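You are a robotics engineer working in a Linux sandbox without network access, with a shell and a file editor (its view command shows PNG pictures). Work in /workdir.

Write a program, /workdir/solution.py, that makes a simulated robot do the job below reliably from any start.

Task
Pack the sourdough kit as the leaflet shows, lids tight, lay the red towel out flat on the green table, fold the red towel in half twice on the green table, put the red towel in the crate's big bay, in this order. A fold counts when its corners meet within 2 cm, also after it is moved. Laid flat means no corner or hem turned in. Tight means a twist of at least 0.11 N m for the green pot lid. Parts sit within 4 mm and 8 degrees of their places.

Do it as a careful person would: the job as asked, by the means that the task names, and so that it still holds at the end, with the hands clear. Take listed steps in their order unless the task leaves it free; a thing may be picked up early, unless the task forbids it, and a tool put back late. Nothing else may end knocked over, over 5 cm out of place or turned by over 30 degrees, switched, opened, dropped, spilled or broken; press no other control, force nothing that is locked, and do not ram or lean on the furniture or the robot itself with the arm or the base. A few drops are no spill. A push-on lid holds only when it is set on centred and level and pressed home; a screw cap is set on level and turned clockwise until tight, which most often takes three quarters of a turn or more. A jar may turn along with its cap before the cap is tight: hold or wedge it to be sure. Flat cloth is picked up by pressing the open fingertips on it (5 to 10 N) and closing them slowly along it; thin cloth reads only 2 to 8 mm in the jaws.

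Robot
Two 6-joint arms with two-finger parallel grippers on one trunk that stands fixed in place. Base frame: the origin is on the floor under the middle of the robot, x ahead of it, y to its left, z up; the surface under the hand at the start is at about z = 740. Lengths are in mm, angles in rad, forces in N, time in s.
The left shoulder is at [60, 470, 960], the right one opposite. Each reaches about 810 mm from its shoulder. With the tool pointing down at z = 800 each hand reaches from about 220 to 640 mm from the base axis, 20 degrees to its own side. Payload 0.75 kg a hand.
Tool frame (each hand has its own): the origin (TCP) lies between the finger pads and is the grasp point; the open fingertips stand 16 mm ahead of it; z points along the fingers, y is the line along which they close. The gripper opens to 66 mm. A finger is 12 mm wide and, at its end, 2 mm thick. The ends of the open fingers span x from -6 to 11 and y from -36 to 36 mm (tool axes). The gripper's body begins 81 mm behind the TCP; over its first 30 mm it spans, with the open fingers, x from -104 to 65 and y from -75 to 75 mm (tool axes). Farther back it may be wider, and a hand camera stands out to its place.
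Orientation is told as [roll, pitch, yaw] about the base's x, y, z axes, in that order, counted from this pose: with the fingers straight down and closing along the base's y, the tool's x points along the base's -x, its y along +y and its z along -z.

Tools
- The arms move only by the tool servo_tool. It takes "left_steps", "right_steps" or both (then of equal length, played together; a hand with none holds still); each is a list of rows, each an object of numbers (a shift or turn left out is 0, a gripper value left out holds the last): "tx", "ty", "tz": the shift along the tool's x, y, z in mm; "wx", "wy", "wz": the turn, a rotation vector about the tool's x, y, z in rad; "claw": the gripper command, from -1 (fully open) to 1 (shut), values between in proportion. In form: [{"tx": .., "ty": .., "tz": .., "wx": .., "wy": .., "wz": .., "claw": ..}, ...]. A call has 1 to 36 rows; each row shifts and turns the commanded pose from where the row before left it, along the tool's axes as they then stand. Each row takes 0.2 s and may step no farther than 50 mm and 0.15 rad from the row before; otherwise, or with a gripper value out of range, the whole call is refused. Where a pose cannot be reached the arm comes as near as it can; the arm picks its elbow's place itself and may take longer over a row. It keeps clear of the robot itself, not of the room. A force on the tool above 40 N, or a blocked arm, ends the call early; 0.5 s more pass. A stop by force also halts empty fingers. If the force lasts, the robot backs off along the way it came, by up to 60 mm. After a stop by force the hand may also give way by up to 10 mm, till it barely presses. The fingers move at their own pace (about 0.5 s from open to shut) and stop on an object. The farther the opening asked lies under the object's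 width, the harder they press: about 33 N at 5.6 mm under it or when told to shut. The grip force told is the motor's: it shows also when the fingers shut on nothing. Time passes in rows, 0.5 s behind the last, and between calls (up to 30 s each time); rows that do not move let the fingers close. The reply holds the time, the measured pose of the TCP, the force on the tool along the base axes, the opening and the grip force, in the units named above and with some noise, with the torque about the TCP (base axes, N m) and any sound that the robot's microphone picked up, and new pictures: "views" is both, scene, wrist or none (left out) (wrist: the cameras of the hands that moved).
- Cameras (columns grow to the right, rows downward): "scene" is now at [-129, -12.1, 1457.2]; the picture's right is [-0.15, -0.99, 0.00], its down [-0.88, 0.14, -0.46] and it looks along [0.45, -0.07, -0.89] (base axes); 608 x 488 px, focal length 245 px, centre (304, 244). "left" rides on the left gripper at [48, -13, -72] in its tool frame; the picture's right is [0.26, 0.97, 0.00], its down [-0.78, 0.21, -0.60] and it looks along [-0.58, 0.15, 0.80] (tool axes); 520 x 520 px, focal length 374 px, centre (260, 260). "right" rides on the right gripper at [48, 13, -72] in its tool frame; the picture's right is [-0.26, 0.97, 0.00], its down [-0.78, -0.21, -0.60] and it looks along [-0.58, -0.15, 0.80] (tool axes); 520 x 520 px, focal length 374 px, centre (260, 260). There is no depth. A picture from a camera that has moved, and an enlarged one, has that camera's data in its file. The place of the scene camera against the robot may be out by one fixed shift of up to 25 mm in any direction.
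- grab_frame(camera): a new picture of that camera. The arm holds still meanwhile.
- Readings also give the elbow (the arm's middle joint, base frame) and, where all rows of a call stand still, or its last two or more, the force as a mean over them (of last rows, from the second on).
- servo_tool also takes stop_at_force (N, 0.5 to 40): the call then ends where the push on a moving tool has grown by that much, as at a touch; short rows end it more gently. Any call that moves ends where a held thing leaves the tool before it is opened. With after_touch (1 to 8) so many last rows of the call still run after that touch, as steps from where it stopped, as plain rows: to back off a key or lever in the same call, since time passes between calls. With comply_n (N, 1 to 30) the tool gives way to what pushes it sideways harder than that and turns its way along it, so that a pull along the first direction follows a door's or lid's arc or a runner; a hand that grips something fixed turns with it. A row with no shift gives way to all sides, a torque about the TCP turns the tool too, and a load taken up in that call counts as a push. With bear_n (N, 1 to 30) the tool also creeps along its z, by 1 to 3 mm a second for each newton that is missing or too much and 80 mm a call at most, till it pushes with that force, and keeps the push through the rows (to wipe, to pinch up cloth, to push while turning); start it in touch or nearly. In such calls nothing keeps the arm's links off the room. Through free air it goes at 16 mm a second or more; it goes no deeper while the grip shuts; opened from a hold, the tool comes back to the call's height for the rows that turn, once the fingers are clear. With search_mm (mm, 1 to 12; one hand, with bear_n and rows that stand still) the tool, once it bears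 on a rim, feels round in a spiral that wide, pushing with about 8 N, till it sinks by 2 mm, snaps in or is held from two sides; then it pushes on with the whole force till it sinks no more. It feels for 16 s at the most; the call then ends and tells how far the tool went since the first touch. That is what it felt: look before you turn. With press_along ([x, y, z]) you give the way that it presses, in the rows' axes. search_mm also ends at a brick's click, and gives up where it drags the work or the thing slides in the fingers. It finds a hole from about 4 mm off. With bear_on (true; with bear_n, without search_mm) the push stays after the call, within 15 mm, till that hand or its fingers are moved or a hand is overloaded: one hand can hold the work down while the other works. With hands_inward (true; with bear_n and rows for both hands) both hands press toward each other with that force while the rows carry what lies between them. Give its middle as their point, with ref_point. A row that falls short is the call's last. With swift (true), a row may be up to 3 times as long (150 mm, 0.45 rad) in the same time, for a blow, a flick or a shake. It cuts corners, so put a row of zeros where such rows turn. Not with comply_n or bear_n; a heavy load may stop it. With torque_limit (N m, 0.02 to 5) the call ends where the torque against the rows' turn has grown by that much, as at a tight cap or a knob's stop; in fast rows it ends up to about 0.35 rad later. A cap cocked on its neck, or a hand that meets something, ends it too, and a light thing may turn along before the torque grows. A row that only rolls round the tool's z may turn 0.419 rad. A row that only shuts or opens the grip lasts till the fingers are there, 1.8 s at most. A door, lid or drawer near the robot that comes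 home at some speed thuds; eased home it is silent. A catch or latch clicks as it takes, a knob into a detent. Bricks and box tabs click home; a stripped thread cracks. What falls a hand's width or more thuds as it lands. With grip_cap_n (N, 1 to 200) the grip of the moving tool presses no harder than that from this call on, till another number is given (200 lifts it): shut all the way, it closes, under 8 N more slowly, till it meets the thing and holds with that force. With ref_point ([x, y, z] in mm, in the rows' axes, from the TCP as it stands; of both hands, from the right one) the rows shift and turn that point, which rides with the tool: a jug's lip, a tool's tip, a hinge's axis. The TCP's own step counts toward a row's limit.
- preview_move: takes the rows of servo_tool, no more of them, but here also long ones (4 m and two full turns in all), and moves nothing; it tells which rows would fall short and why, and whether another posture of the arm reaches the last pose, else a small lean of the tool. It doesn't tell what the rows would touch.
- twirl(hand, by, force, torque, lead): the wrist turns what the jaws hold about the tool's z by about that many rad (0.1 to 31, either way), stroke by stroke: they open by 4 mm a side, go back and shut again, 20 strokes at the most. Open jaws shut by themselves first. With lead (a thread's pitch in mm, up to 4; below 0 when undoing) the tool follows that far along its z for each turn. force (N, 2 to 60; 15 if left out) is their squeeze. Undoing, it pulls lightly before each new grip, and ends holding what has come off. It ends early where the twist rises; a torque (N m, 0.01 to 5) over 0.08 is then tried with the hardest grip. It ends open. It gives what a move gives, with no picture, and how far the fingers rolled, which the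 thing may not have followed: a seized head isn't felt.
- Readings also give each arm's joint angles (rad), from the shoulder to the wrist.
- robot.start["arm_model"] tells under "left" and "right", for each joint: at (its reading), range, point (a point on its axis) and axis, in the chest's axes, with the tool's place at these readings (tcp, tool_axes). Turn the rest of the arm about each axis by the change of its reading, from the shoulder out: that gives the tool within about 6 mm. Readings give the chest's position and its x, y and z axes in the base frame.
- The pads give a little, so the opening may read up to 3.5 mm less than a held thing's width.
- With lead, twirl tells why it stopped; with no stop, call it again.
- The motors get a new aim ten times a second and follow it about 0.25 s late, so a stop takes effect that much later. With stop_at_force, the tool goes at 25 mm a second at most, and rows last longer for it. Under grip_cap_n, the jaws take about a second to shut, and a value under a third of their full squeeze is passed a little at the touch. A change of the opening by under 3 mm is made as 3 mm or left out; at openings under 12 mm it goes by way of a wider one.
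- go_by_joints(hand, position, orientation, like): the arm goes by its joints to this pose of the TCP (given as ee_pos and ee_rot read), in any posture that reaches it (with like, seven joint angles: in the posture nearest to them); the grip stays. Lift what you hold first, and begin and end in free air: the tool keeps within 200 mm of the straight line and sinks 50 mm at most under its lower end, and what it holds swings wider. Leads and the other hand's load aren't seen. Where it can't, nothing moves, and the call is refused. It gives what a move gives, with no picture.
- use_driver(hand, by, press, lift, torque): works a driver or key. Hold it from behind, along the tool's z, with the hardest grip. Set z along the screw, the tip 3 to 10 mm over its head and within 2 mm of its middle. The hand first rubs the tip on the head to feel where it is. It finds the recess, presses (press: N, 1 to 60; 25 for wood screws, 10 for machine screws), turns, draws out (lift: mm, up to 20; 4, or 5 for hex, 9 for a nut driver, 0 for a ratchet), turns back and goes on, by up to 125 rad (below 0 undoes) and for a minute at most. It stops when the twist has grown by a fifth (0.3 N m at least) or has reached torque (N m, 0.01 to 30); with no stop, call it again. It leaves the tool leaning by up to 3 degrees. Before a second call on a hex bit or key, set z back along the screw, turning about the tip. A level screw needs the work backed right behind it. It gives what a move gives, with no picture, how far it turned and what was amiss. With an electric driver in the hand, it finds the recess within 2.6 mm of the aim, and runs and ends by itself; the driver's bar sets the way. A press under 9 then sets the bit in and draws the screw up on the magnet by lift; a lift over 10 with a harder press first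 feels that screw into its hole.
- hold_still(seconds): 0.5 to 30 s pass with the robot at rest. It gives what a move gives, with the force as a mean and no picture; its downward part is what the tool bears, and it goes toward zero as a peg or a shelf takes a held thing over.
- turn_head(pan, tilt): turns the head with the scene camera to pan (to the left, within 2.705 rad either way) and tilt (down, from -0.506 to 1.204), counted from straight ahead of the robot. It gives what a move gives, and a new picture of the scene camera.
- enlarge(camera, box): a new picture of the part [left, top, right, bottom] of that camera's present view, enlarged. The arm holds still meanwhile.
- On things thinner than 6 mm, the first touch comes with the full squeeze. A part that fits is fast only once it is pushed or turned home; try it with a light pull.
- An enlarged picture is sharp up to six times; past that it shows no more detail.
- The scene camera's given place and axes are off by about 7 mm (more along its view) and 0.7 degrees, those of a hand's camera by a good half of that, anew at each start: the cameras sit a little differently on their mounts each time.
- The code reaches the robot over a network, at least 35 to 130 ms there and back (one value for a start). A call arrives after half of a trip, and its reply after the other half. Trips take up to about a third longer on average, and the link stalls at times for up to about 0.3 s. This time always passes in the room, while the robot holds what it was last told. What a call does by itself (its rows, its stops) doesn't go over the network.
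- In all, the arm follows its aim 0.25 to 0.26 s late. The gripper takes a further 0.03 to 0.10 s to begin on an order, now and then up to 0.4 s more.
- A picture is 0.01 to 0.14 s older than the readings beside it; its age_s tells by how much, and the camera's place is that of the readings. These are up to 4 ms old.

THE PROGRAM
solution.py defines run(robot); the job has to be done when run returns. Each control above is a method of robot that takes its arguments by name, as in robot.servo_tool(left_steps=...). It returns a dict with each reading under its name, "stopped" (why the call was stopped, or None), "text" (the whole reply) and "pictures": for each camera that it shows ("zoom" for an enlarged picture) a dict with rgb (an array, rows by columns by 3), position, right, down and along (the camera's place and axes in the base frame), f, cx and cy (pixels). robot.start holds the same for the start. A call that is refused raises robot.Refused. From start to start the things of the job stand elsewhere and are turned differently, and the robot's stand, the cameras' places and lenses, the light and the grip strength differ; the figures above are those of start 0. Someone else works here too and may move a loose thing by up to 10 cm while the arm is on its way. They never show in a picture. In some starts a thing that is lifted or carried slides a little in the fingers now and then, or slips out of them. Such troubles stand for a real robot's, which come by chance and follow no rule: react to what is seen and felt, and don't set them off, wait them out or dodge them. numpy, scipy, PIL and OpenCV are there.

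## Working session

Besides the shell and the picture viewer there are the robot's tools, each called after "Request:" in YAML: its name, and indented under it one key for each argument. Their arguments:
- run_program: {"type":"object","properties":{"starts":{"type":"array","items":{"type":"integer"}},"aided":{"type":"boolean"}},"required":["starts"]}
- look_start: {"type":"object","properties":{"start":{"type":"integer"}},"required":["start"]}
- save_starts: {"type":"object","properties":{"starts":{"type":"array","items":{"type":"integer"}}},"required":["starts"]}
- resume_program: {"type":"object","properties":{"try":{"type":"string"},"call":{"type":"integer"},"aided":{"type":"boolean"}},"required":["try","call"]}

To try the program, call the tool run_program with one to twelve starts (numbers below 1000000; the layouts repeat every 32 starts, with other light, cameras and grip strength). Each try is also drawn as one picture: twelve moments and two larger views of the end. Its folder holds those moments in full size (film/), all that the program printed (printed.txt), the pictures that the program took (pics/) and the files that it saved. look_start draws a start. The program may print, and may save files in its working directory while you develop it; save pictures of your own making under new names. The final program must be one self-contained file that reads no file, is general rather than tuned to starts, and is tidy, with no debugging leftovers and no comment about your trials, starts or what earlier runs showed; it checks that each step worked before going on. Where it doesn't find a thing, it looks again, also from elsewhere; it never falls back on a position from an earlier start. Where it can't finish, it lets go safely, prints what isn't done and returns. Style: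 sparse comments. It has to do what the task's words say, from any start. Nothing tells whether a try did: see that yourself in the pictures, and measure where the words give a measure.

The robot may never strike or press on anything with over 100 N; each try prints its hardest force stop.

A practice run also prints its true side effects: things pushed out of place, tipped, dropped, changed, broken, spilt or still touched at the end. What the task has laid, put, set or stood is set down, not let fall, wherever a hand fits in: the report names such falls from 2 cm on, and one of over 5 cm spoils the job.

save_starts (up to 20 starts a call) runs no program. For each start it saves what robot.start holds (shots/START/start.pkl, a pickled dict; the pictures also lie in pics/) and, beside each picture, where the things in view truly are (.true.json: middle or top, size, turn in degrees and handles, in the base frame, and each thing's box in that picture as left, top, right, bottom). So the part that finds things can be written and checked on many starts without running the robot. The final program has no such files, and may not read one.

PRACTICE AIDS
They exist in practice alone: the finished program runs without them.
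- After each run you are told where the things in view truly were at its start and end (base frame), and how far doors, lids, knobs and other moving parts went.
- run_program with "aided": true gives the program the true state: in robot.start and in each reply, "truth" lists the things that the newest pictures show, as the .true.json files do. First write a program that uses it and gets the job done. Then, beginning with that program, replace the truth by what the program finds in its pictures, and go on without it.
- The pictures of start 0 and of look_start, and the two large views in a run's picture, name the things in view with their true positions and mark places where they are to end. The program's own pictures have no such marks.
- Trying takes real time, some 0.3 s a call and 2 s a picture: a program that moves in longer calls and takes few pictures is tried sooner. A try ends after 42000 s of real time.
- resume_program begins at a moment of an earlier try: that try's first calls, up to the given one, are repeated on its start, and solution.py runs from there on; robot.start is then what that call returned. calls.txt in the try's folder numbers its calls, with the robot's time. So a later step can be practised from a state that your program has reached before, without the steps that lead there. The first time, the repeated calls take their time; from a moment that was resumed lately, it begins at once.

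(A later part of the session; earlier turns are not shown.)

```bash
cd /workdir && cat src/50_scene.py src/55_plan.py
```

```text
# ---------------------------------------------------------------- what is on the table

POTS = (('green', 52, 62), ('yellow', 47, 56), ('purple', 42, 50), ('blue', 37, 44))
CELL = 4.0
GRID = np.stack(np.meshgrid(np.arange(140, 1080, CELL), np.arange(-920, 800, CELL), TABLE, indexing='ij'), -1)[:, :, 0]
STILL = spread(.4, .4, 0, 0, 0, .1)
LOOSE = spread(12, 12, 0, 0, 0, 8)
HALF_TURN = pose(R=spin(np.pi * Z))


def disk(radius):
    return cv2.getStructuringElement(cv2.MORPH_ELLIPSE, (2 * radius + 1,) * 2)


def morph(mask, operation, radius):
    return cv2.morphologyEx(np.uint8(mask), operation, disk(radius)) > 0


def cells(points):
    return np.clip(np.rint((points[..., :2] - GRID[0, 0, :2]) / CELL), 0, np.array(GRID.shape[:2]) - 1).astype(np.int32)


def footprint(points):
    hull = cv2.convexHull(cells(points)[:, ::-1].copy())
    return cv2.fillConvexPoly(np.zeros(GRID.shape[:2], np.float32), hull, 1.0)


class Scene:
    """The things on the table, as last seen."""

    def __init__(self, rig):
        self.rig = rig
        self.table, self.crate = Table(), Crate()
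        self.pots, self.lids = [], []
        for (tint, width, height), (x, y, _) in zip(POTS, Crate.HOLES):
            r = width / 2
            self.pots.append(Thing(tint + ' pot', tint, [drum(r + .1, .4, height - 14), drum(r - 2.6, 20, height - 1.3)],
                                   [((0, 0, height), r - 4.6)], pose([x, y, Crate.FLOOR])))
            self.lids.append(Thing(tint + ' lid', tint, [drum(r + .85, 0, 14.5)],
                                   seat=pose([x, y, Crate.FLOOR + height - 11])))
        self.brush = Thing('brush', 'wood', [drum(18.3, .4, 22), drum(19, 22, 31.5), drum(12.5, 42, 53.5)],
                           seat=pose([*Crate.HOLES[4][:2], Crate.FLOOR]))
        self.scraper = Thing('scraper', 'white', [block((-40, -2, 0), (40, 2, 60))],
                             seat=pose(Crate.SLOT + Crate.FLOOR * Z))
        self.rest = Thing('scraper rest', 'wood', [block((-40, -20, 0), (40, 20, 6)), block((-36, -7, 6), (36, 7, 18))])
        self.rest.width, self.rest.turns = 14, 1
        self.parts = [self.scraper, self.brush] + self.pots + self.lids
        self.packed = []
        self.towel = self.leaflet = self.home = None

    @property
    def known(self):
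        return [thing for thing in [self.crate, self.rest] + self.parts if thing.T is not None]

    def on_table(self, points, margin=0.0):
        return (np.abs(carry(inverse(self.table.T), points)[..., :2]) < self.table.solids[0][1][:2] - margin).all(-1)

    def overview(self):
        low, high, _ = self.table.solids[0]
        corners = [[x, y, z] for x, z in ((low[0] - 15, 0), (high[0], 45)) for y in (low[1] - 20, high[1] + 20)]
        return self.rig.overview(carry(self.table.T, corners), 1080)

    def find_table(self, pan, nod):
        """Finds the table and the crate, and from their edges the scene camera's true pose."""
        self.rig.face(pan, nod)
        head = self.rig.head
        patches = blobs(morph(sample(head.tint('table'), head.project(GRID)) > 0.5, cv2.MORPH_OPEN, 3), 10000)
        if not patches:
            raise Trouble('the green table is not in view')
        low, high = np.percentile(GRID[patches[0]], (0.5, 99.5), axis=0)
        self.table.T = standing([high[0] - 345, (low[1] + high[1]) / 2])
        view = self.overview()
        doubt, free = spread(1, 1, 20, 1.5, 1.5, 1.5), spread(80, 80, 0, 0, 0, 0)
        align(view, {self.table: free}, (), doubt, (40, 30, 20, 10, 6, 3), head.T)
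        self.find_crate(view)
        align(view, {self.table: free, self.crate: LOOSE}, [self.crate], doubt, (4, 2, 2), head.T)
        head.T = view.T
        return view

    def best_place(self, view, thing, guesses, reach=24):
        """Tries the guessed poses and leaves the thing at the best; returns how well it fits there."""
        options = []
        others = self.known
        for thing.T in guesses:
            score, shift = match(view, [(thing.tint, trace(view, thing, others))], reach)
            middle = thing.middle
            options.append((score, shifted(thing.T, view.onto(view.project(middle) + shift, middle[2]) - middle)))
        fits = []
        for score, thing.T in sorted(options, key=lambda option: -option[0])[:4]:
            found = align(view, {thing: LOOSE}, others)[0][thing]
            fits.append(((score + found) / 2 + (overlap(view, thing, others) - 0.7 if thing.is_round else 0), thing.T))
        score, thing.T = max(fits, key=first, default=(0, None))
        return score

    def find_crate(self, view):
        warm = (np.abs(view.chroma - np.float32([.28, -.42])) < (.21, .32)).all(2).astype(np.float32)
        plan = (sample(warm, view.project(GRID + 18 * Z)) > 0.5) & self.on_table(GRID)
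        guesses = []
        for patch in blobs(morph(ndimage.binary_fill_holes(plan), cv2.MORPH_OPEN, 4), 2000)[:1]:
            centre, (a, b), angle = cv2.minAreaRect(np.float32(GRID[patch][:, :2]))
            guesses = [standing(centre, (angle + 90 * (a > b) + half + more) * DEG)
                       for half in (0, 180) for more in (-4, -2, 0, 2, 4)]
        if self.crate.T is not None:
            guesses.append(self.crate.T)
        if self.best_place(view, self.crate, guesses) < 0.35:
            raise Trouble('the crate is not in view')
        self.follow_crate()

    def follow_crate(self):
        for part in self.packed:
            part.T = self.crate.T @ part.seat

    def ground(self, point):
        """The height of what lies under the point."""
        x, y, _ = carry(inverse(self.crate.T), point)
        if abs(x) < 126 and abs(y) < 195:
            return TABLE + (Crate.DECK if y < -65 else Crate.FLOOR)
        return TABLE + 3 * (self.towel[tuple(cells(point))] > 30)

    def postures(self, view, part, pixel, fallen):
        """The poses in which the part may stand or lie where that pixel shows it."""
        rise = part.width / 2 if fallen else part.height / 2 + 6 * (part is self.scraper and not part.was_held)
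        z = TABLE + Crate.DECK
        for _ in range(2):
            z = min(z, self.ground(view.onto(pixel, z + rise)))
        middle = view.onto(pixel, z + rise)
        if not self.on_table(middle) or any(norm(other.middle - middle) < 30 for other in self.known
                                            if other.tint == part.tint and other is not self.crate):
            return []
        yaws = range(-180, 0, 15) if not part.is_round else range(0, 360, 20) if fallen else [0]
        return [part.posed(middle, yaw * DEG, fallen) for yaw in yaws]

    def find_part(self, view, part, pixels=None, trust=0.1):
        """Looks for the part where it was, and standing or lying at the pixels or at any patch of its tint."""
        options = [(0.2, None)]
        if pixels is None:
            options = [(0.3 if part in self.pots else 0.52 if part.is_round else 0.42, None)]
            marked = morph(view.tint(part.tint) > 0.5, cv2.MORPH_OPEN, 1)
            sizes, centres = cv2.connectedComponentsWithStats(np.uint8(marked))[2:]
            pixels = centres[(sizes[:, 4] > 120) & (sizes[:, 4] < 15000)]
        if part.T is not None:
            options.append((self.best_place(view, part, [part.T], 30) + trust, part.T))
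        for fallen in (False, True)[:1 + (part.height > 20)]:
            part.T = None
            guesses = [T for pixel in pixels for T in self.postures(view, part, pixel, fallen)]
            if part.was_held and part in self.parts and not fallen:
                guesses.append(self.crate.T @ part.seat)
            options.append((self.best_place(view, part, guesses) - 0.04 * fallen, part.T))
        log('  find', part.name, [round(float(o[0]), 2) for o in options[1:]])  #DBG
        part.T = max(options, key=first)[1]

    def find_rest(self, view):
        """Its home is where it last stood with the scraper in it."""
        blade, before = self.scraper.T, self.rest.T
        if blade is not None and not self.scraper.was_held and tilt(blade) < 0.5:
            self.rest.T = self.home = shifted(blade, -6 * Z)
        elif before is not None:
            self.find_part(view, self.rest)
            found = before if self.rest.T is None else self.rest.T
            self.rest.T = found if found[:3, 0] @ before[:3, 0] > 0 else found @ HALF_TURN

    def find_clutter(self, view):
        """Estimates the heights of the towel and of the leaflet, which leans away from its foot."""
        inside = self.on_table(GRID, 12)
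        self.towel = np.zeros(GRID.shape[:2], np.float32)
        red = (sample(view.tint('red'), view.project(GRID + 12 * Z)) > 0.5) & inside
        for patch in blobs(morph(red, cv2.MORPH_CLOSE, 4), 300):
            self.towel[patch] = np.minimum(15 + 1.5 * CELL * ndimage.distance_transform_edt(patch), 60)[patch]
        self.leaflet = np.zeros_like(self.towel)
        white = (sample(view.tint('white'), view.project(GRID)) > 0.5) & inside
        for patch in blobs(morph(morph(white, cv2.MORPH_CLOSE, 1), cv2.MORPH_OPEN, 2), 1200):
            behind = np.cumsum(footprint(GRID[patch]), axis=0) * CELL
            self.leaflet = np.maximum(self.leaflet, np.minimum(2.8 * behind, 280), dtype=np.float32)

    def check_seat(self, view, part):
        """Takes a part off the packed ones if it clearly lies somewhere else."""
        self.find_part(view, part, trust=0.35)
        if part.T is not None and norm(part.middle - carry(self.crate.T @ part.seat, part.height / 2 * Z)) > 35:
            log('UNPACKED', part.name)  #DBG
            self.packed.remove(part)
        self.follow_crate()

    def look_around(self):
        """A picture of the table that shows the crate, with the head turned anew if need be."""
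        if self.table.T is not None:
            with contextlib.suppress(Trouble):
                view = self.overview()
                self.find_crate(view)
                return view
        for pan, nod in ((0.0, 0.85), (-0.25, 0.95), (0.25, 0.75)):
            with contextlib.suppress(Trouble):
                return self.find_table(pan, nod)
        raise Trouble('the green table with the crate is nowhere to be seen')

    def survey(self, handled=None):
        """Looks at the whole table with the arms out of the way."""
        self.rig.park()
        view = self.look_around()
        self.find_clutter(view)
        if handled in self.packed:
            self.check_seat(view, handled)
        wanted = [part for part in self.parts[::-1] if part not in self.packed]
        for part in wanted:
            self.find_part(view, part)
        align(view, {part: LOOSE for part in wanted if part.T is not None}, self.known)
        self.find_rest(view)
        show('survey', view, self.known + [self.table], self.known)  #DBG

    def search(self, part):
        """Looks for a part that the scene camera misses through the hands' cameras."""
        for (x, y), arm in itertools.product(((300, 330), (270, 60), (480, 220), (480, 520)), self.rig.arms):
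            spot = np.array([x, arm.sign * y, 1030])
            self.rig.park([other for other in self.rig.arms if other is not arm])
            arm.go(reaching(arm, spot, downward(arm.radial(spot))), rest=2)
            view = arm.picture()
            Fingers(arm.width).mask(view)
            view.T = arm.tool @ arm.mount
            self.find_part(view, part)
            show('search', view, self.known, self.known)  #DBG
            if part.T is not None:
                return
        raise Trouble(f'the {part.name} is nowhere to be seen')

    def sight(self, arm, target=None, view=None):
        """Looks through the hand's camera: places what it holds and the target, and learns the arm's errors.

        Returns the share of each thing's outline that was seen."""
        view = view or arm.picture()
        view.T = arm.mount
        Fingers(arm.width).mask(view)
        held = self.check_hold(arm, view) if arm.load and arm.load.is_round else 0
        expected, slopes = arm.camera_model()
        doubt = slopes @ arm.doubt @ slopes.T + spread(.3, .3, .3, .08, .08, .08)
        others = self.known
        marks = [thing for thing in others if all(a.load is not thing for a in self.rig.arms)]
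        view.T, reaches = expected, (6, 4, 2.5, 2)
        if np.trace(doubt[3:, 3:]) > (0.8 * DEG) ** 2 or np.trace(doubt[:3, :3]) > 4 ** 2:
            aim(view, marks, others, 88, range(-9, 10, 3))
            aim(view, marks, others, 16, range(-2, 3))
            reaches = (20, 14, 10, 8) + reaches
        elif target is self.crate or target is self.rest:
            self.best_place(view, target, [target.T], 30)
        elif target is not None:
            self.find_part(view, target, [view.project(target.middle)])
            if target.T is None:
                show('lost', view)  #DBG
                raise Trouble(f'the {target.name} is no longer where it was')
        loose = {thing: LOOSE if thing is target else spread(1.5, 1.5, 1, 1, 1, .1) if thing in self.packed else STILL
                 for thing in marks}
        found, left = align(view, {**loose, self.table: spread(.4, .4, .3, 0, 0, .03)}, others, doubt, reaches, expected)
        change = gap(expected, view.T)
        if max(found.values()) > 0.6 and change @ np.linalg.solve(doubt, change) < 40:
            gain = arm.doubt @ slopes.T @ np.linalg.inv(doubt)
            arm.errors += gain @ change
            arm.doubt -= gain @ (doubt - left) @ gain.T
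            arm.doubt[6:9, 6:9] += 0.02 * np.eye(3)
        log('  sight', arm.side, tw(change), 'chi %.1f' % (change @ np.linalg.solve(doubt, change)), 'held %.2f' % held, {t.name: round(float(f), 1) for t, f in found.items() if f > 0 or t is target})  #DBG
        if arm.load:
            arm.load.T, found[arm.load] = arm.tool @ arm.hold, held
        if target is not None:
            seen = arm.tool @ arm.mount @ inverse(view.T) @ target.T
            target.T = shifted(target.T, (seen[:3, 3] - target.foot) * (1, 1, 0))
        show(arm.side, view, others + [self.table], others)  #DBG
        self.follow_crate()
        return found

    def check_hold(self, arm, view):
        """Finds how a round part sits in the fingers, where it may have slid or pivoted."""
        part = arm.load
        pivoted = [pose(PAD, spin(angle * DEG * Y)) @ pose(-PAD) @ arm.hold for angle in range(-18, 19, 3)]
        slide(view, part, pivoted, np.array([[x, 0, z] for x in range(-8, 9) for z in range(-8, 11)]))
        found = align(view, {part: spread(2, 1, 2, 2, 3, 1)}, reaches=(7, 5, 3, 2, 2), any_edge=True)[0][part]
        log('  hold', part.name, '%.2f' % found, tw(gap(arm.hold, part.T)))  #DBG
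        show('hold', view, [part])  #DBG
        if found > 0.6:
            arm.hold = part.T
        part.T = arm.tool @ arm.hold
        return found

    def follow_moved_crate(self):
        """Finds the crate again near its last place, while an arm may hide some of it."""
        guesses = [self.crate.T @ pose(R=spin(angle * DEG * Z)) for angle in range(-30, 31, 3)]
        if self.best_place(self.overview(), self.crate, guesses, 120) < 0.3:
            raise Trouble('the crate is not in view')
        self.follow_crate()

    def check_blade(self, arm):
        """Finds from the scene camera how the scraper sits in the fingers."""
        part = arm.load
        part.T = arm.tool @ arm.hold
        view = self.rig.overview(part.middle + [[-20, -20, -20], [20, 20, 20]], 1400)
        axes = np.kron(np.eye(2), part.T[:3, :3])
        found = align(view, {part: axes @ spread(6, .3, 6, .1, 8, .1) @ axes.T}, reaches=(20, 14, 9, 6, 4, 2.5))[0][part]
        log('  blade', '%.2f' % found, tw(gap(arm.hold, inverse(arm.tool) @ part.T)))  #DBG
        show('blade', view, [part])  #DBG
        if found > 0.35:
            arm.hold = inverse(arm.tool) @ part.T
        part.T = arm.tool @ arm.hold
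        truth(part)  #DBG

    def calibrate(self):
        """Shows each hand's camera the things on its side from several poses."""
        parts = np.mean([part.foot for part in self.parts if part.T is not None], 0)
        marks = {self.rig.left: parts, self.rig.right: carry(self.crate.T, -80 * Y)}
        stations = []
        for turn, lean, back, z in ((0, 0, 150, 1010), (-60, 0, 120, 930), (0, 28, 190, 920), (60, 0, 120, 930)):
            goals = {}
            for arm, mark in marks.items():
                yaw = arm.radial(mark) + turn * DEG
                spot = (mark - back * heading(yaw) - arm.shoulder)[:2]
                spot = arm.shoulder[:2] + unit(spot) * np.clip(norm(spot), 240 + 3 * lean, 430)
                goals[arm] = pose([*spot, z], downward(bearing(mark[:2] - spot + 40 * heading(yaw)[:2]), lean * DEG))
            self.rig.go(goals, rest=2)
            stations.append((self.rig.reply, {arm: arm.picture() for arm in marks}))
        for arm in marks:
            arm.find_mount([views[arm] for _, views in stations])
        for self.rig.reply, views in stations:
            for arm, view in views.items():
                self.sight(arm, view=view)
# ---------------------------------------------------------------- keeping clear

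PLATE = 200, 833  # front edge and top of the plate that bears the arms
BODY = np.array([[x, y, -81.0] for x in np.linspace(-104, 65, 13) for y in np.linspace(-75, 75, 11)
                 if abs(x) < 50 or abs(y) < 40]
                + [[65, y, z] for z in np.linspace(-72, -150, 6) for y in np.linspace(-45, 45, 7)])


def hand_points(opening):
    fingers = [[x, side * (opening / 2 + y), TIP[2] - d] for d in range(0, 97, 8) for side in (-1, 1)
               for x in np.linspace(-3 - .353 * d, 10 + .196 * d, 3 + d // 30) for y in (.095 * d, 2 + .445 * d)]
    return np.vstack([fingers, BODY])


def reaching(arm, point, R, least=0, toward=None, ease=0.6):
    """The pose with the fingertips at the point and the axes R leant outward by as nearly least degrees as will do."""
    axis, options = np.cross(heading(arm.radial(point) if toward is None else toward), Z), []
    for lean in sorted(range(0, 85, 2), key=lambda lean: abs(lean - least)):
        T = pose(point, spin(lean * DEG * axis) @ R) @ pose(-TIP)
        options.append((arm.strain(T), T))
        if options[-1][0] < ease:
            break
    return min(options, key=first)[1]


def slanted(T, point):
    """The pose leant a little more about that point of the tool."""
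    return pose(carry(T, point), spin(9 * DEG * unit(np.cross(T[:3, 2], Z))) @ T[:3, :3]) @ pose(-point)


class Relief:
    """How high things stand on the table, widened by margins of -1 to 4 cells; the first leaves out the soft towel."""

    def __init__(self, scene, *without):
        hard = TABLE + scene.leaflet
        hard[GRID[..., 0] < PLATE[0]] = PLATE[1]
        for thing in scene.known:
            if thing not in without:
                for corners in thing.corners():
                    corners = carry(thing.T, corners)
                    hard = np.maximum(hard, footprint(corners) * np.float32(corners[:, 2].max()))
        self.rig, self.heights = scene.rig, hard if 'towel' in without else np.maximum(hard, TABLE + scene.towel)
        self.maps = np.array([cv2.erode(hard, disk(1))] + [cv2.dilate(self.heights, disk(margin)) for margin in range(5)])

    def depths(self, points):
        """How deep the points reach into the relief, for each margin."""
        i, j = cells(points).T
        return (self.maps[:, i, j] - points[:, 2]).max(1)

    def cost(self, arm, T, points, rise=80):
        """How awkward and how tight the pose is; about 40 at the limit of what can be done."""
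        strain = max(arm.strain(T), arm.strain(shifted(T, rise * Z)))
        if strain > 1:
            return np.inf
        depths, q = self.depths(carry(T, points)), arm.joints(T)
        return (np.inf if depths[0] > 0 else
                np.clip(depths[1:], 0, 8) @ (6, 2, 1, .5, .3) + 40 * strain ** 3 + 2 * abs(q[3]) + 1.5 * q[5] ** 2)

    def best_pose(self, arm, part, place, hold, play):
        """The cost and the tool pose of the best way to have the part, held so, at that place, with play for the fingers."""
        points, best = hand_points(min(part.girth(hold) + play, OPEN)), (np.inf, None)
        for turn in range(part.turns):
            T = place @ pose(R=spin(2 * np.pi * turn / part.turns * Z)) @ inverse(hold)
            if abs(T[2, 1]) < 0.15:
                cramped = 0 if part.is_round else 100 * max(arm.strain(slanted(T, TIP)) - 0.85, 0)
                best = min(best, (self.cost(arm, T, points) + cramped, T), key=first)
        return best

    def route(self, arm, goal):
        """Up, across over everything and down to the goal."""
        points, path = hand_points(arm.width), [arm.tool]
        if arm.load:
            points = np.vstack([points] + [carry(arm.hold, corners) for corners in arm.load.corners()])
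        top = max(T[2, 3] + self.depths(carry(T, points))[-1] for T in path + arm.path(goal, 60)) + 15
        if not arm.load and norm(arm.miss(goal)[:2]) > 40:
            top = max(top, TABLE + 95)
        for T in [shifted(T, (top - T[2, 3]) * Z) for T in (arm.tool, goal) if T[2, 3] < top] + [goal]:
            path += arm.path(T, start=path[-1])
        return path[1:]

    def travel(self, goals, rest=2):
        for _ in range(3):
            self.rig.follow({arm: self.route(arm, goal) for arm, goal in goals.items()}, rest)
            for arm in goals:
                arm.check_load()
            if all(norm(arm.miss(goal)) < 12 for arm, goal in goals.items()):
                return
        raise Trouble('an arm is held up')
```

```bash
cd /workdir && cat src/60_kit.py
```

```text
# ---------------------------------------------------------------- packing the kit

CRATE_CORNERS = np.array([[-126, -195, 0], [126, -195, 0], [126, 195, 0], [-126, 195, 0.0]])
CRATE_BASE = CRATE_CORNERS * (0.45, 0.6, 0) - 25 * Y  # what has to stay over the table
LEANS = 0, 10, 20, 27, 34, 40, 46
HOLE_DEPTH = Crate.DECK - Crate.FLOOR
ASIDE = np.array([-0.4, 1, 0])  # the way out of the towel's lane


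def holding(part, lean):
    """The pose of a part in the tool frame when the tool leans that many degrees from its axis."""
    height = max(part.height - 20, 27.5) if part.height > 20 else 7 + lean / 30 if part.is_round else 13
    R = downward(0, lean * DEG)
    return inverse(pose(height * Z - R @ PAD, R))


def holding_blade(lean):
    """The same for the standing scraper, held by one end; below 0 the hand's camera is on top."""
    R = downward(np.pi * (lean < 0), lean * DEG)
    return inverse(pose([-28, 0, 46] - R @ PAD, R))


def holding_flat(lean, end):
    """The same for the scraper lying flat, held by its long edges near one end."""
    R = spin(-np.pi / 2 * X) @ downward(np.pi * (lean * end > 0), lean * DEG)
    return inverse(pose([18 * end, abs(lean) / 8 - 1.8, 30] - R @ TIP, R))


def dragged(C, point, by):
    """Where a crate at C comes to when it is dragged a short way by a point of it."""
    centre = carry(C, -30 * Y)
    lever = np.cross(Z, carry(C, point) - centre) / 160
    shift = np.linalg.solve(np.eye(3) + np.outer(lever, lever), by)
    return pose(centre + shift, spin(lever @ shift / 160 * Z)) @ pose(-centre) @ C


class Packer:
    def __init__(self, rig, scene):
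        self.rig, self.scene = rig, scene

    def seat(self, part):
        return self.scene.crate.T @ part.seat

    def relief(self, part):
        """What is in the way of the hand that moves this part."""
        return Relief(self.scene, part, *[pot for pot, lid in zip(self.scene.pots, self.scene.lids) if lid is part])

    def holds(self, part, source, target):
        if part is self.scene.rest:
            return [holding(part, lean) @ turn for lean in range(-36, 46, 9) for turn in (pose(), HALF_TURN)]
        if part is self.scene.scraper:
            return ([holding_blade(lean) for lean in (43, -38)] if tilt(source) < 1 else
                    [holding_flat(lean, end) for lean in range(-35, 46, 10) for end in (1, -1)])
        if target[2, 3] > TABLE + 4 and tilt(target) < 1:
            return [holding(part, lean) for lean in LEANS[:1 if part is self.scene.lids[0] else 4] if tilt(source) < 1]
        leans = LEANS if tilt(source) < 1 else np.outer((38, 46, 54, 62, 75, 90, 105, 120, 135), (1, -1)).ravel()
        return [holding(part, lean) for lean in leans]

    def transfer(self, relief, arm, part, *places):
        """The cost and the hold of the arm's best way to take the part at the first place and bring it to the last."""
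        best = np.inf, None
        for hold in self.holds(part, places[0], places[-1]):
            cost = 0
            for place, play in zip(places, (22, 10)):
                if cost < best[0]:
                    effort, T = relief.best_pose(arm, part, place, hold, play)
                    cost += effort if T is None or part is self.scene.scraper else effort + 20 * (np.pi - tilt(T))
            best = min(best, (cost, hold), key=first)
        return best

    def free_spots(self, relief, room, count=40):
        """Free places on the table, those first that both arms reach best."""
        free = (relief.heights < TABLE + 1) & self.scene.on_table(GRID, 10)
        space = ndimage.distance_transform_edt(free)[::4, ::4] * CELL
        spots, space = GRID[::4, ::4][space > room], space[space > room]
        beyond = [np.maximum(norm((spots - arm.shoulder)[:, :2], axis=1) - 570, 0) for arm in self.rig.arms]
        spots = spots[np.argsort(beyond[0] + 1.3 * beyond[1] - 2 * np.minimum(space, room + 25))]
        for _ in range(count):
            if len(spots):
                yield standing(spots[0])
                spots = spots[norm(spots - spots[0], axis=1) > 30]

    def waypoints(self, relief, part):
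        """Places on the table from which the part is better off, each with the cost of going on from there."""
        right, fallen = self.rig.right, tilt(part.T) > 1
        for spot in itertools.chain(self.free_spots(relief, part.radius + 14, 25), self.free_spots(relief, part.radius + 4, 25)):
            onward = self.transfer(relief, right, part, spot, self.seat(part))[0]
            distance, now = (norm((T[:3, 3] - right.shoulder)[:2]) for T in (spot, part.T))
            if fallen or norm(spot[:3, 3] - part.foot) > 30 and (onward < np.inf or distance < now - 40):
                yield (onward if onward < np.inf else max(distance - 400, 150)), spot
        for spot in self.free_spots(relief, part.height / 2 + 22, 25 * fallen):
            for arm in self.rig.arms:
                yield 250, part.posed(spot[:3, 3] + part.radius * Z, arm.radial(spot[:3, 3]) - np.pi / 2, True)

    def next_hop(self, part):
        """The arm, the hold and the place (None for its seat) of the part's next move."""
        relief, right = self.relief(part), self.rig.right
        best, tried = (*self.transfer(relief, right, part, part.T, self.seat(part)), right, None), 0
        for onward, spot in self.waypoints(relief, part):
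            if best[0] < 45 + 8 * tried:
                break
            for arm in self.rig.arms:
                effort, hold = self.transfer(relief, arm, part, part.T, spot)
                best = min(best, (35 + effort + onward, hold, arm, spot), key=first)
                tried += hold is not None
        cost, hold, arm, spot = best
        if hold is None:
            raise Trouble(f'no hand can take the {part.name}')
        log('hop', part.name, part.foot, arm.side, 'lean %.0f' % (180 - tilt(hold) / DEG), 'to', spot if spot is None else spot[:3, 3], 'cost %.0f' % cost)  #DBG
        return arm, hold, spot

    def take(self, arm, part, hold):
        """Picks the part up, unless the hand's camera shows it to lie otherwise; tells which."""
        before = part.T
        T = None if hold is None else self.relief(part).best_pose(arm, part, part.T, hold, 22)[1]
        if T is None:
            raise Trouble(f'the {part.name} cannot be reached')
        rise = max(part.top + 14 - carry(T, TIP)[2], 24)
        self.rig.park([other for other in self.rig.arms if other is not arm])
        arm.grip(part.girth(hold) + 22)
        Relief(self.scene).travel({arm: shifted(T, rise * Z)})
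        self.scene.sight(arm, part)
        change = gap(before, settled(before, part.T) if part.is_round else part.T)
        if norm(change[:3]) > 7 or norm(change[3:]) > 0.25:
            return False
        T = nudged(before, change) @ inverse(before) @ T
        truth(part)  #DBG
        arm.go(shifted(T, (rise - 6) * Z), shifted(T, 14 * Z), speed=70)
        if arm.lower(shifted(T, -2 * Z) if part.top - carry(T, TIP)[2] < 5 else T, stride=5, push=8) > 5:
            raise Trouble(f'the fingers do not pass the {part.name}')
        if arm.miss(T)[2] < -2.5:
            arm.go(T, speed=20, rest=1)
        log('taking', part.name, arm.miss(T))  #DBG
        self.clasp(arm, part)
        arm.go(shifted(T, 18 * Z), speed=50)
        arm.check_load()
        return True

    def clasp(self, arm, part):
        hold = inverse(arm.tool) @ part.T
        girth, middle = part.girth(hold), carry(hold, part.height / 2 * Z)
        arm.grip(girth + 9)
        arm.grip(0, 3)
        log('took', part.name, arm.width)  #DBG
        if not max(girth - 6, 1) < arm.width < girth + 3:
            raise Trouble(f'the fingers missed the {part.name}')
        if not part.is_round:
            across = hold[:3, np.abs(hold[1, :3]).argmax()]
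            hold = pose(middle, spin(np.cross(across, np.sign(across[1]) * Y))) @ pose(-middle) @ hold
        arm.load, arm.hold, part.was_held = part, shifted(hold, -middle[1] * Y), True

    def release(self, arm, away=40 * Z):
        if arm.load:
            arm.load.T = arm.tool @ arm.hold
        arm.load = None
        arm.grip(min(arm.width + 11, OPEN), 2)
        arm.go(shifted(arm.tool, away), speed=120)

    def put_down(self, arm, spot):
        part = arm.load
        relief = Relief(self.scene, part)
        T = relief.best_pose(arm, part, spot, arm.hold, 8)[1]
        if T is None:
            raise Trouble(f'no room to set the {part.name} down')
        relief.travel({arm: shifted(T, 16 * Z)})
        self.scene.sight(arm)
        spot = settled(T @ arm.hold, spot)
        T = spot @ inverse(arm.hold)
        arm.go(shifted(T, 7 * Z), speed=50)
        arm.lower(shifted(T, -2 * Z), arm.hold[:3, 3], stride=4, push=5)
        log('put', part.name, arm.miss(T))  #DBG
        self.release(arm)
        truth(part)  #DBG
        part.T = spot

    def over_seat(self, arm, height):
        """Brings the held part over its seat and looks at both; returns the tool pose that seats it."""
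        part, crate = arm.load, self.scene.crate
        for _ in range(4):
            relief, before = self.relief(part), crate.T
            T = relief.best_pose(arm, part, self.seat(part), arm.hold, 8)[1]
            if T is None:
                raise Trouble(f'the seat of the {part.name} cannot be reached')
            if norm(arm.miss(T)[:2]) < 15:
                arm.go(shifted(arm.tool, (height - arm.miss(T)[2]) * Z), shifted(T, height * Z), speed=70, rest=2)
                arm.check_load()
            else:
                Relief(self.scene, part).travel({arm: shifted(T, height * Z)})
            if self.scene.sight(arm, crate)[crate] < 0.5:
                self.scene.follow_moved_crate()
            elif norm(self.seat(part)[:3, 3] - carry(before, part.seat[:3, 3])) < 8:
                truth(part)  #DBG
                return crate.T @ inverse(before) @ T
        raise Trouble('the crate keeps moving')

    def insert(self, arm):
        """Lowers the held pot, brush or lid into its seat."""
        part = arm.load
        depth = 11 if part in self.scene.lids else HOLE_DEPTH
        for attempt in range(6):
            T = self.over_seat(arm, depth + 22)
            T = settled(T @ arm.hold, self.seat(part)) @ inverse(arm.hold)
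            goal = shifted(T, 1.1 * (attempt > 1) * heading(2.5 * attempt) - 2 * Z)
            arm.go(shifted(goal, (depth + 15) * Z), speed=50)
            left = arm.lower(goal, arm.hold[:3, 3], push=5.5, gate=depth + 2) - 2
            log('inserted', part.name, attempt, '%.1f' % left)  #DBG
            seated(self, part)  #DBG
            arm.check_load()
            if left < depth - 4:
                return
        raise Trouble(f'the {part.name} does not go into its seat')

    def push(self, arm, forces):
        """Presses down ever harder till a lid snaps on; tells whether it did."""
        start = arm.aim = arm.tool
        for force in forces:
            if 'snap' in self.rig.sounds or not arm.press(force, start):
                break
            log('  press', force, arm.miss(start), self.rig.reply['right_ft_force'])  #DBG
            if arm.miss(start)[2] < -5:
                break
        arm.press(0, arm.tool)
        return 'snap' in self.rig.sounds

    def press_lid(self, arm):
        """Presses the lid home, first as it is held, then with the shut fingertips."""
        part = arm.load
        snapped = self.push(arm, (8, 14, 20))
        seated(self, part)  #DBG
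        self.release(arm, 32 * Z)
        if not snapped:
            arm.grip(0)
            T = shifted(arm.tool, carry(self.seat(part), part.height * Z) - carry(arm.tool, TIP))
            arm.go(shifted(T, 12 * Z), speed=50)
            arm.lower(T, push=4)
            snapped = self.push(arm, (14, 20, 25, 30, 34))
            seated(self, part)  #DBG
            arm.go(shifted(T, 40 * Z), speed=120)
        if not snapped:
            raise Trouble(f'the {part.name} does not snap on')

    def screw_lid(self, arm):
        """Turns the lid on, bearing down so that the pot turns along only once the lid is tight."""
        part, twists, tight = arm.load, [], False
        for force in (12, 15, 18, 21, 24):
            start = arm.aim = arm.tool
            arm.press(force, start)
            while arm.angles[5] < 2.3 and not tight:
                twists.append(abs(arm.roll(0.42)['right_ft_torque'][2]))
                log('  turn %.2f' % arm.angles[5], arm.miss(start, 0 * Z), twists[-1], [(t['yaw'], t['foot_top_z'][0], t['tilt']) for t in map(DBG['truth'].get, ('green pot lid', 'starter pot')) if t])  #DBG
                tight = len(twists) > 12 and min(twists[-3:]) > np.percentile(twists, 35) + 0.14
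            arm.aim = arm.tool
            arm.press(0, arm.tool)
            if tight:
                return self.release(arm)
            arm.grip(OPEN)
            arm.go(shifted(arm.tool, 20 * Z), speed=80)
            arm.roll(-2.6 - arm.angles[5], 0.35)
            R = downward(bearing(-arm.tool[:3, 0]))
            T = pose(self.seat(part)[:3, 3] + 9 * Z - R @ (1, 0, PAD[2]), R)
            arm.go(shifted(T, 14 * Z), speed=60)
            arm.lower(T, stride=4, push=12)
            log('  regrasp', arm.miss(T))  #DBG
            arm.grip(0, 3)
        self.release(arm)
        raise Trouble(f'the {part.name} does not come tight')

    def blade_hold(self):
        """The cost and the hold of the right hand's best way to put the scraper into its slot."""
        part = self.scene.scraper
        return self.transfer(self.relief(part), self.rig.right, part, self.seat(part))

    def hand_over(self, giver, taker, hold):
        """The hands meet over the middle of the table, and the taker grips the scraper's free end."""
        part, relief = giver.load, self.relief(giver.load)
        hold = max((hold, hold @ HALF_TURN), key=lambda hold: norm(gap(inverse(hold), inverse(giver.hold))[:3]))
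        R = Rotation.align_vectors([[0, -arm.sign, -1.1] for arm in (giver, taker)], [giver.hold[2, :3], hold[2, :3]])[0]
        place = pose([390, 0, TABLE], R.as_matrix())
        place[2, 3] += max(relief.depths(carry(place, next(part.corners())))[-1] + 25, 80)
        relief.travel({giver: place @ inverse(giver.hold)})
        self.scene.check_blade(giver)
        T = part.T @ inverse(hold)
        taker.grip(34)
        relief.travel({taker: T @ pose(-70 * Z)})
        giver.check_load()
        taker.go(T @ pose(-25 * Z), speed=70)
        taker.go(T, speed=40, rest=1)
        log('handover', taker.miss(T), giver.strain(giver.tool), taker.strain(T))  #DBG
        part.T = giver.tool @ giver.hold
        self.clasp(taker, part)
        self.release(giver, -70 * giver.tool[:3, 2])
        self.scene.check_blade(taker)
        self.rig.park([giver])

    def pass_scraper(self):
        """Brings the scraper by way of the left hand into the right; tells whether it lay where it was expected."""
        part, left, right = self.scene.scraper, self.rig.left, self.rig.right
        _, hold, arm = min(((*self.transfer(self.relief(part), arm, part, part.T), arm) for arm in self.rig.arms), key=first)
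        if not self.take(arm, part, hold):
            return False
        if arm is right:
            self.hand_over(right, left, holding_blade(43))
        self.hand_over(left, right, self.blade_hold()[1])
        return True

    def slot_in(self, arm):
        """Sets the scraper into the slot at a slant, the corner under the fingers first."""
        part = arm.load
        for aside in (0, 0, 1, -1, 0, 1.8, -1.8, .5, -.5, 0):
            self.over_seat(arm, HOLE_DEPTH + 30)
            self.scene.check_blade(arm)
            seat = self.seat(part)
            T = (seat if seat[:3, 0] @ part.T[:3, 0] > 0 else seat @ HALF_TURN) @ inverse(arm.hold)
            ahead = unit(T[:3, 2] * (1, 1, 0))
            across = np.cross(ahead, Z)
            point = carry(inverse(T), seat[:3, 3] - 40 * ahead)
            goal = shifted(slanted(T, point), 3 * ahead + aside * across + (HOLE_DEPTH - 5) * Z)
            arm.go(shifted(goal, 20 * Z), speed=50)
            left = arm.lower(goal, point, gate=5)
            log('corner', aside, '%.1f' % left)  #DBG
            if left < 2 and arm.lower(shifted(slanted(T, point), 1.5 * Z), point) < 3:
                arm.go(shifted(T, 2 * Z), speed=20, touching=True)
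                return
            seated(self, part)  #DBG
        raise Trouble('the scraper does not go into its slot')

    def reach_gap(self, C):
        """How far the holes of a crate at C lie outside the right arm's easy reach."""
        holes = norm((carry(C, [(x, y, 0) for x, y, _ in Crate.HOLES]) - self.rig.right.shoulder)[:, :2], axis=1)
        return max(holes[0] - 555, holes.max() - 580, 290 - holes.min(), 0)

    def shortfall(self, C):
        """The same, and how nearly the slot points at the shoulder, which would leave the wrist straight."""
        askew = abs(C[:3, 1] @ heading(self.rig.right.radial(carry(C, Crate.SLOT))))
        return self.reach_gap(C) + 120 * max(0.55 - askew, 0) * (self.scene.scraper not in self.scene.packed)

    def crate_is_handy(self):
        return self.reach_gap(self.scene.crate.T) < 12 and (self.scene.scraper in self.scene.packed or self.blade_hold()[0] < 32)

    def plan_drag(self, shortfall, base):
        """The tool poses of the drag by a wall that best makes up the crate's shortfall and keeps its base on the table."""
        scene, arm = self.scene, self.rig.right
        relief, whole = Relief(scene, scene.crate, *scene.packed), Relief(scene, scene.crate)
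        rim = np.vstack([line(a, b, Z, 10)[:, 0] for a, b in zip(CRATE_CORNERS, np.roll(CRATE_CORNERS, 1, 0))])
        walls = [(x, 192.5, 0) for x in (-85, -40, 0, 40, 85)] + [(x, y, 90) for x in (-123.5, 123.5) for y in (-30, 20, 90, 155)]
        room = max(relief.depths(carry(scene.crate.T, rim) + Z)[1], 0)
        options = []
        for (x, y, yaw), half in itertools.product(walls, (0, 180)):
            grasp = pose((x, y, 26), downward((yaw + half) * DEG)) @ pose(-PAD)
            effort = whole.cost(arm, scene.crate.T @ grasp, hand_points(34))
            for way in map(heading, np.arange(0, 360, 20) * DEG) if effort < np.inf else ():
                C, path = scene.crate.T, [scene.crate.T @ grasp]
                for distance in range(15, 230, 15):
                    C = dragged(C, (x, y, 0), 15 * way)
                    path = path + [C @ grasp]
                    if (not scene.on_table(carry(C, base)).all() or arm.strain(path[-1]) > 0.8
                            or relief.depths(carry(C, rim) + Z)[1] > room):
                        break
                    pushed = way @ unit(carry(C, -30 * Y) - path[-1][:3, 3])
                    options.append((effort / 2 + distance * (1.3 + 0.3 * pushed) + 6 * shortfall(dragged(C, (x, y, 0), -12 * way)), path))
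        if not options:
            raise Trouble('the crate cannot be drawn nearer')
        return min(options, key=first)[1]

    def drag_crate(self, shortfall, base=0.9 * CRATE_CORNERS):
        scene, arm, crate = self.scene, self.rig.right, self.scene.crate
        path, before = self.plan_drag(shortfall, base), crate.T
        log('drag', path[0][:3, 3], tw(gap(path[0], path[-1])), shortfall(crate.T), shortfall(path[-1] @ inverse(path[0]) @ crate.T), 'crate to', (path[-1] @ inverse(path[0]) @ crate.T)[:3, 3])  #DBG
        arm.grip(34)
        Relief(scene).travel({arm: shifted(path[0], 40 * Z)})
        if scene.sight(arm, crate)[crate] < 0.3 or norm(crate.foot - before[:3, 3]) > 10:
            raise Trouble('the crate is no longer where it was')
        path = [crate.T @ inverse(before) @ T for T in path]
        arm.go(shifted(path[0], 12 * Z), speed=70)
        if arm.lower(path[0], stride=5, push=8) > 6:
            raise Trouble('the fingers do not pass the wall of the crate')
        arm.grip(0, 3)
        self.rig.follow({arm: path + [shifted(path[-1], (path[-1] - path[-2])[:3, 3] / 3)]}, touching=True)
        log('drawn', arm.miss(path[-1]), arm.width, self.rig.reply['right_ft_force'])  #DBG
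        arm.go(arm.tool, touching=True)
        arm.grip(20)
        self.release(arm)

    def place_crate(self, places):
        """Drags the crate till it stands at one of these places, each given by x, y and yaw."""
        def shortfall(C):
            beyond = max(norm((carry(C, Crate.BAY) - self.rig.right.shoulder)[:2]) - 540, 0)
            return beyond + np.hypot(norm(goals[:, :2] - C[:2, 3], axis=1), 230 * wrap(goals[:, 2] - bearing(C[:3, 0]))).min()

        goals = np.array([place for place in places if self.scene.on_table(carry(standing(place, place[2]), CRATE_BASE), 8).all()])
        for tolerance in range(18, 44, 2):
            if shortfall(self.scene.crate.T) < tolerance:
                return
            try:
                self.drag_crate(shortfall, CRATE_BASE)
            except Trouble as trouble:
                log('TROUBLE', trouble)  #DBG
                self.let_go()
            self.scene.survey()
            truth(self.scene.crate)  #DBG
        raise Trouble('the crate does not go where it is needed')

    def push_crate_aside(self):
        """Makes room for the towel, with the bay toward it and within reach."""
        limit = max(self.scene.table.foot[1] - 245, -210)
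        self.place_crate([(x, y - carry(standing((0, 0), yaw), CRATE_CORNERS)[:, 1].max(), yaw)
                          for x in range(455, 560, 15) for y in limit - np.arange(0, 70, 15) for yaw in np.arange(-9, 28, 3) * DEG])

    def fetch_crate(self):
        """Brings the bay where both hands reach it, with the pots to its right."""
        self.place_crate([(395 + 2.3 * slant, -229, slant * DEG) for slant in range(4, 19, 2)])

    def move_rest(self, places, is_done):
        rest, arm = self.scene.rest, self.rig.left
        for _ in range(6):
            if rest.T is None or is_done(rest.T):
                return
            try:
                relief = self.relief(rest)
                options = [(*self.transfer(relief, arm, rest, rest.T, place), place) for place in places]
                _, hold, place = min(options, key=lambda option: option[0] - option[2][:3, 3] @ ASIDE)
                if self.take(arm, rest, hold):
                    self.put_down(arm, place)
            except Trouble as trouble:
                log('TROUBLE', trouble)  #DBG
                self.let_go()
            self.scene.survey()
            truth(rest)  #DBG
        raise Trouble('the scraper rest cannot be moved')

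    def set_rest_aside(self):
        """Takes the scraper's rest out of the towel's way."""
        near, left, _ = carry(self.scene.table.T, [-350, 600, 0])
        corner = np.array([max(near + 55, 295), min(left - 32, 500), TABLE])
        places = [standing(corner + (x, -22 * abs(np.sin(yaw)), 0), yaw) for x in (0, 70, 140) for yaw in np.arange(8) * np.pi / 4]
        self.move_rest(places, lambda T: T[:3, 3] @ ASIDE > min(corner @ ASIDE - 30, 240))

    def put_rest_back(self):
        home = self.scene.home
        self.move_rest([home], lambda T: norm(gap(home, T)[:3]) < 15 and norm(gap(home, T)[3:]) < 10 * DEG)

    def fetch(self, part):
        """Gets the part into the right hand, by way of the table where one hand cannot do it."""
        for _ in range(8):
            if part is self.scene.scraper:
                if self.pass_scraper():
                    return
                continue
            arm, hold, spot = self.next_hop(part)
            if self.take(arm, part, hold):
                if spot is None:
                    return
                self.put_down(arm, spot)
        raise Trouble(f'the {part.name} cannot be brought to its seat')

    def advance(self, part):
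        arm = self.rig.right
        if part in self.scene.lids or norm(part.foot - self.seat(part)[:3, 3]) > 4:
            self.fetch(part)
            self.rig.sounds = ''
            self.slot_in(arm) if part is self.scene.scraper else self.insert(arm)
            if part is self.scene.lids[0]:
                self.screw_lid(arm)
            elif part in self.scene.lids:
                self.press_lid(arm)
            else:
                self.release(arm)
        log('DONE', part.name)  #DBG
        seated(self, part)  #DBG
        self.scene.packed.append(part)
        self.scene.follow_crate()

    def let_go(self):
        """Sets down whatever the hands hold, and lifts them clear."""
        for arm in sorted(self.rig.arms, key=lambda arm: bool(arm.load)):
            if arm.load:
                relief = Relief(self.scene, arm.load)
                spots = list(self.free_spots(relief, arm.load.radius + 14))
                spots += [arm.load.posed(spot[:3, 3] + arm.load.width / 2 * Z, yaw, True) for spot in spots for yaw in range(6)]
                with contextlib.suppress(Trouble, ValueError):
                    self.put_down(arm, min(spots, key=lambda T: relief.best_pose(arm, arm.load, T, arm.hold, 8)[0] + 99 * tilt(T)))
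            if arm.load or arm.tool[2, 3] < 860:
                self.release(arm)
            self.rig.park([arm])

    def pack(self):
        scene, drags = self.scene, 0
        for _ in range(len(scene.parts) + 20):
            part = next((part for part in scene.parts if part not in scene.packed), None)
            if part is None:
                return
            try:
                if part.T is None:
                    scene.search(part)
                if drags < 5 and not self.crate_is_handy():
                    drags += 1
                    self.drag_crate(self.shortfall)
                else:
                    self.advance(part)
            except Trouble as trouble:
                log('TROUBLE', trouble)  #DBG
                self.let_go()
            scene.survey(part)
            truth(part); truth(scene.crate)  #DBG
        raise Trouble('not packed: ' + ', '.join(part.name for part in scene.parts if part not in scene.packed))
```

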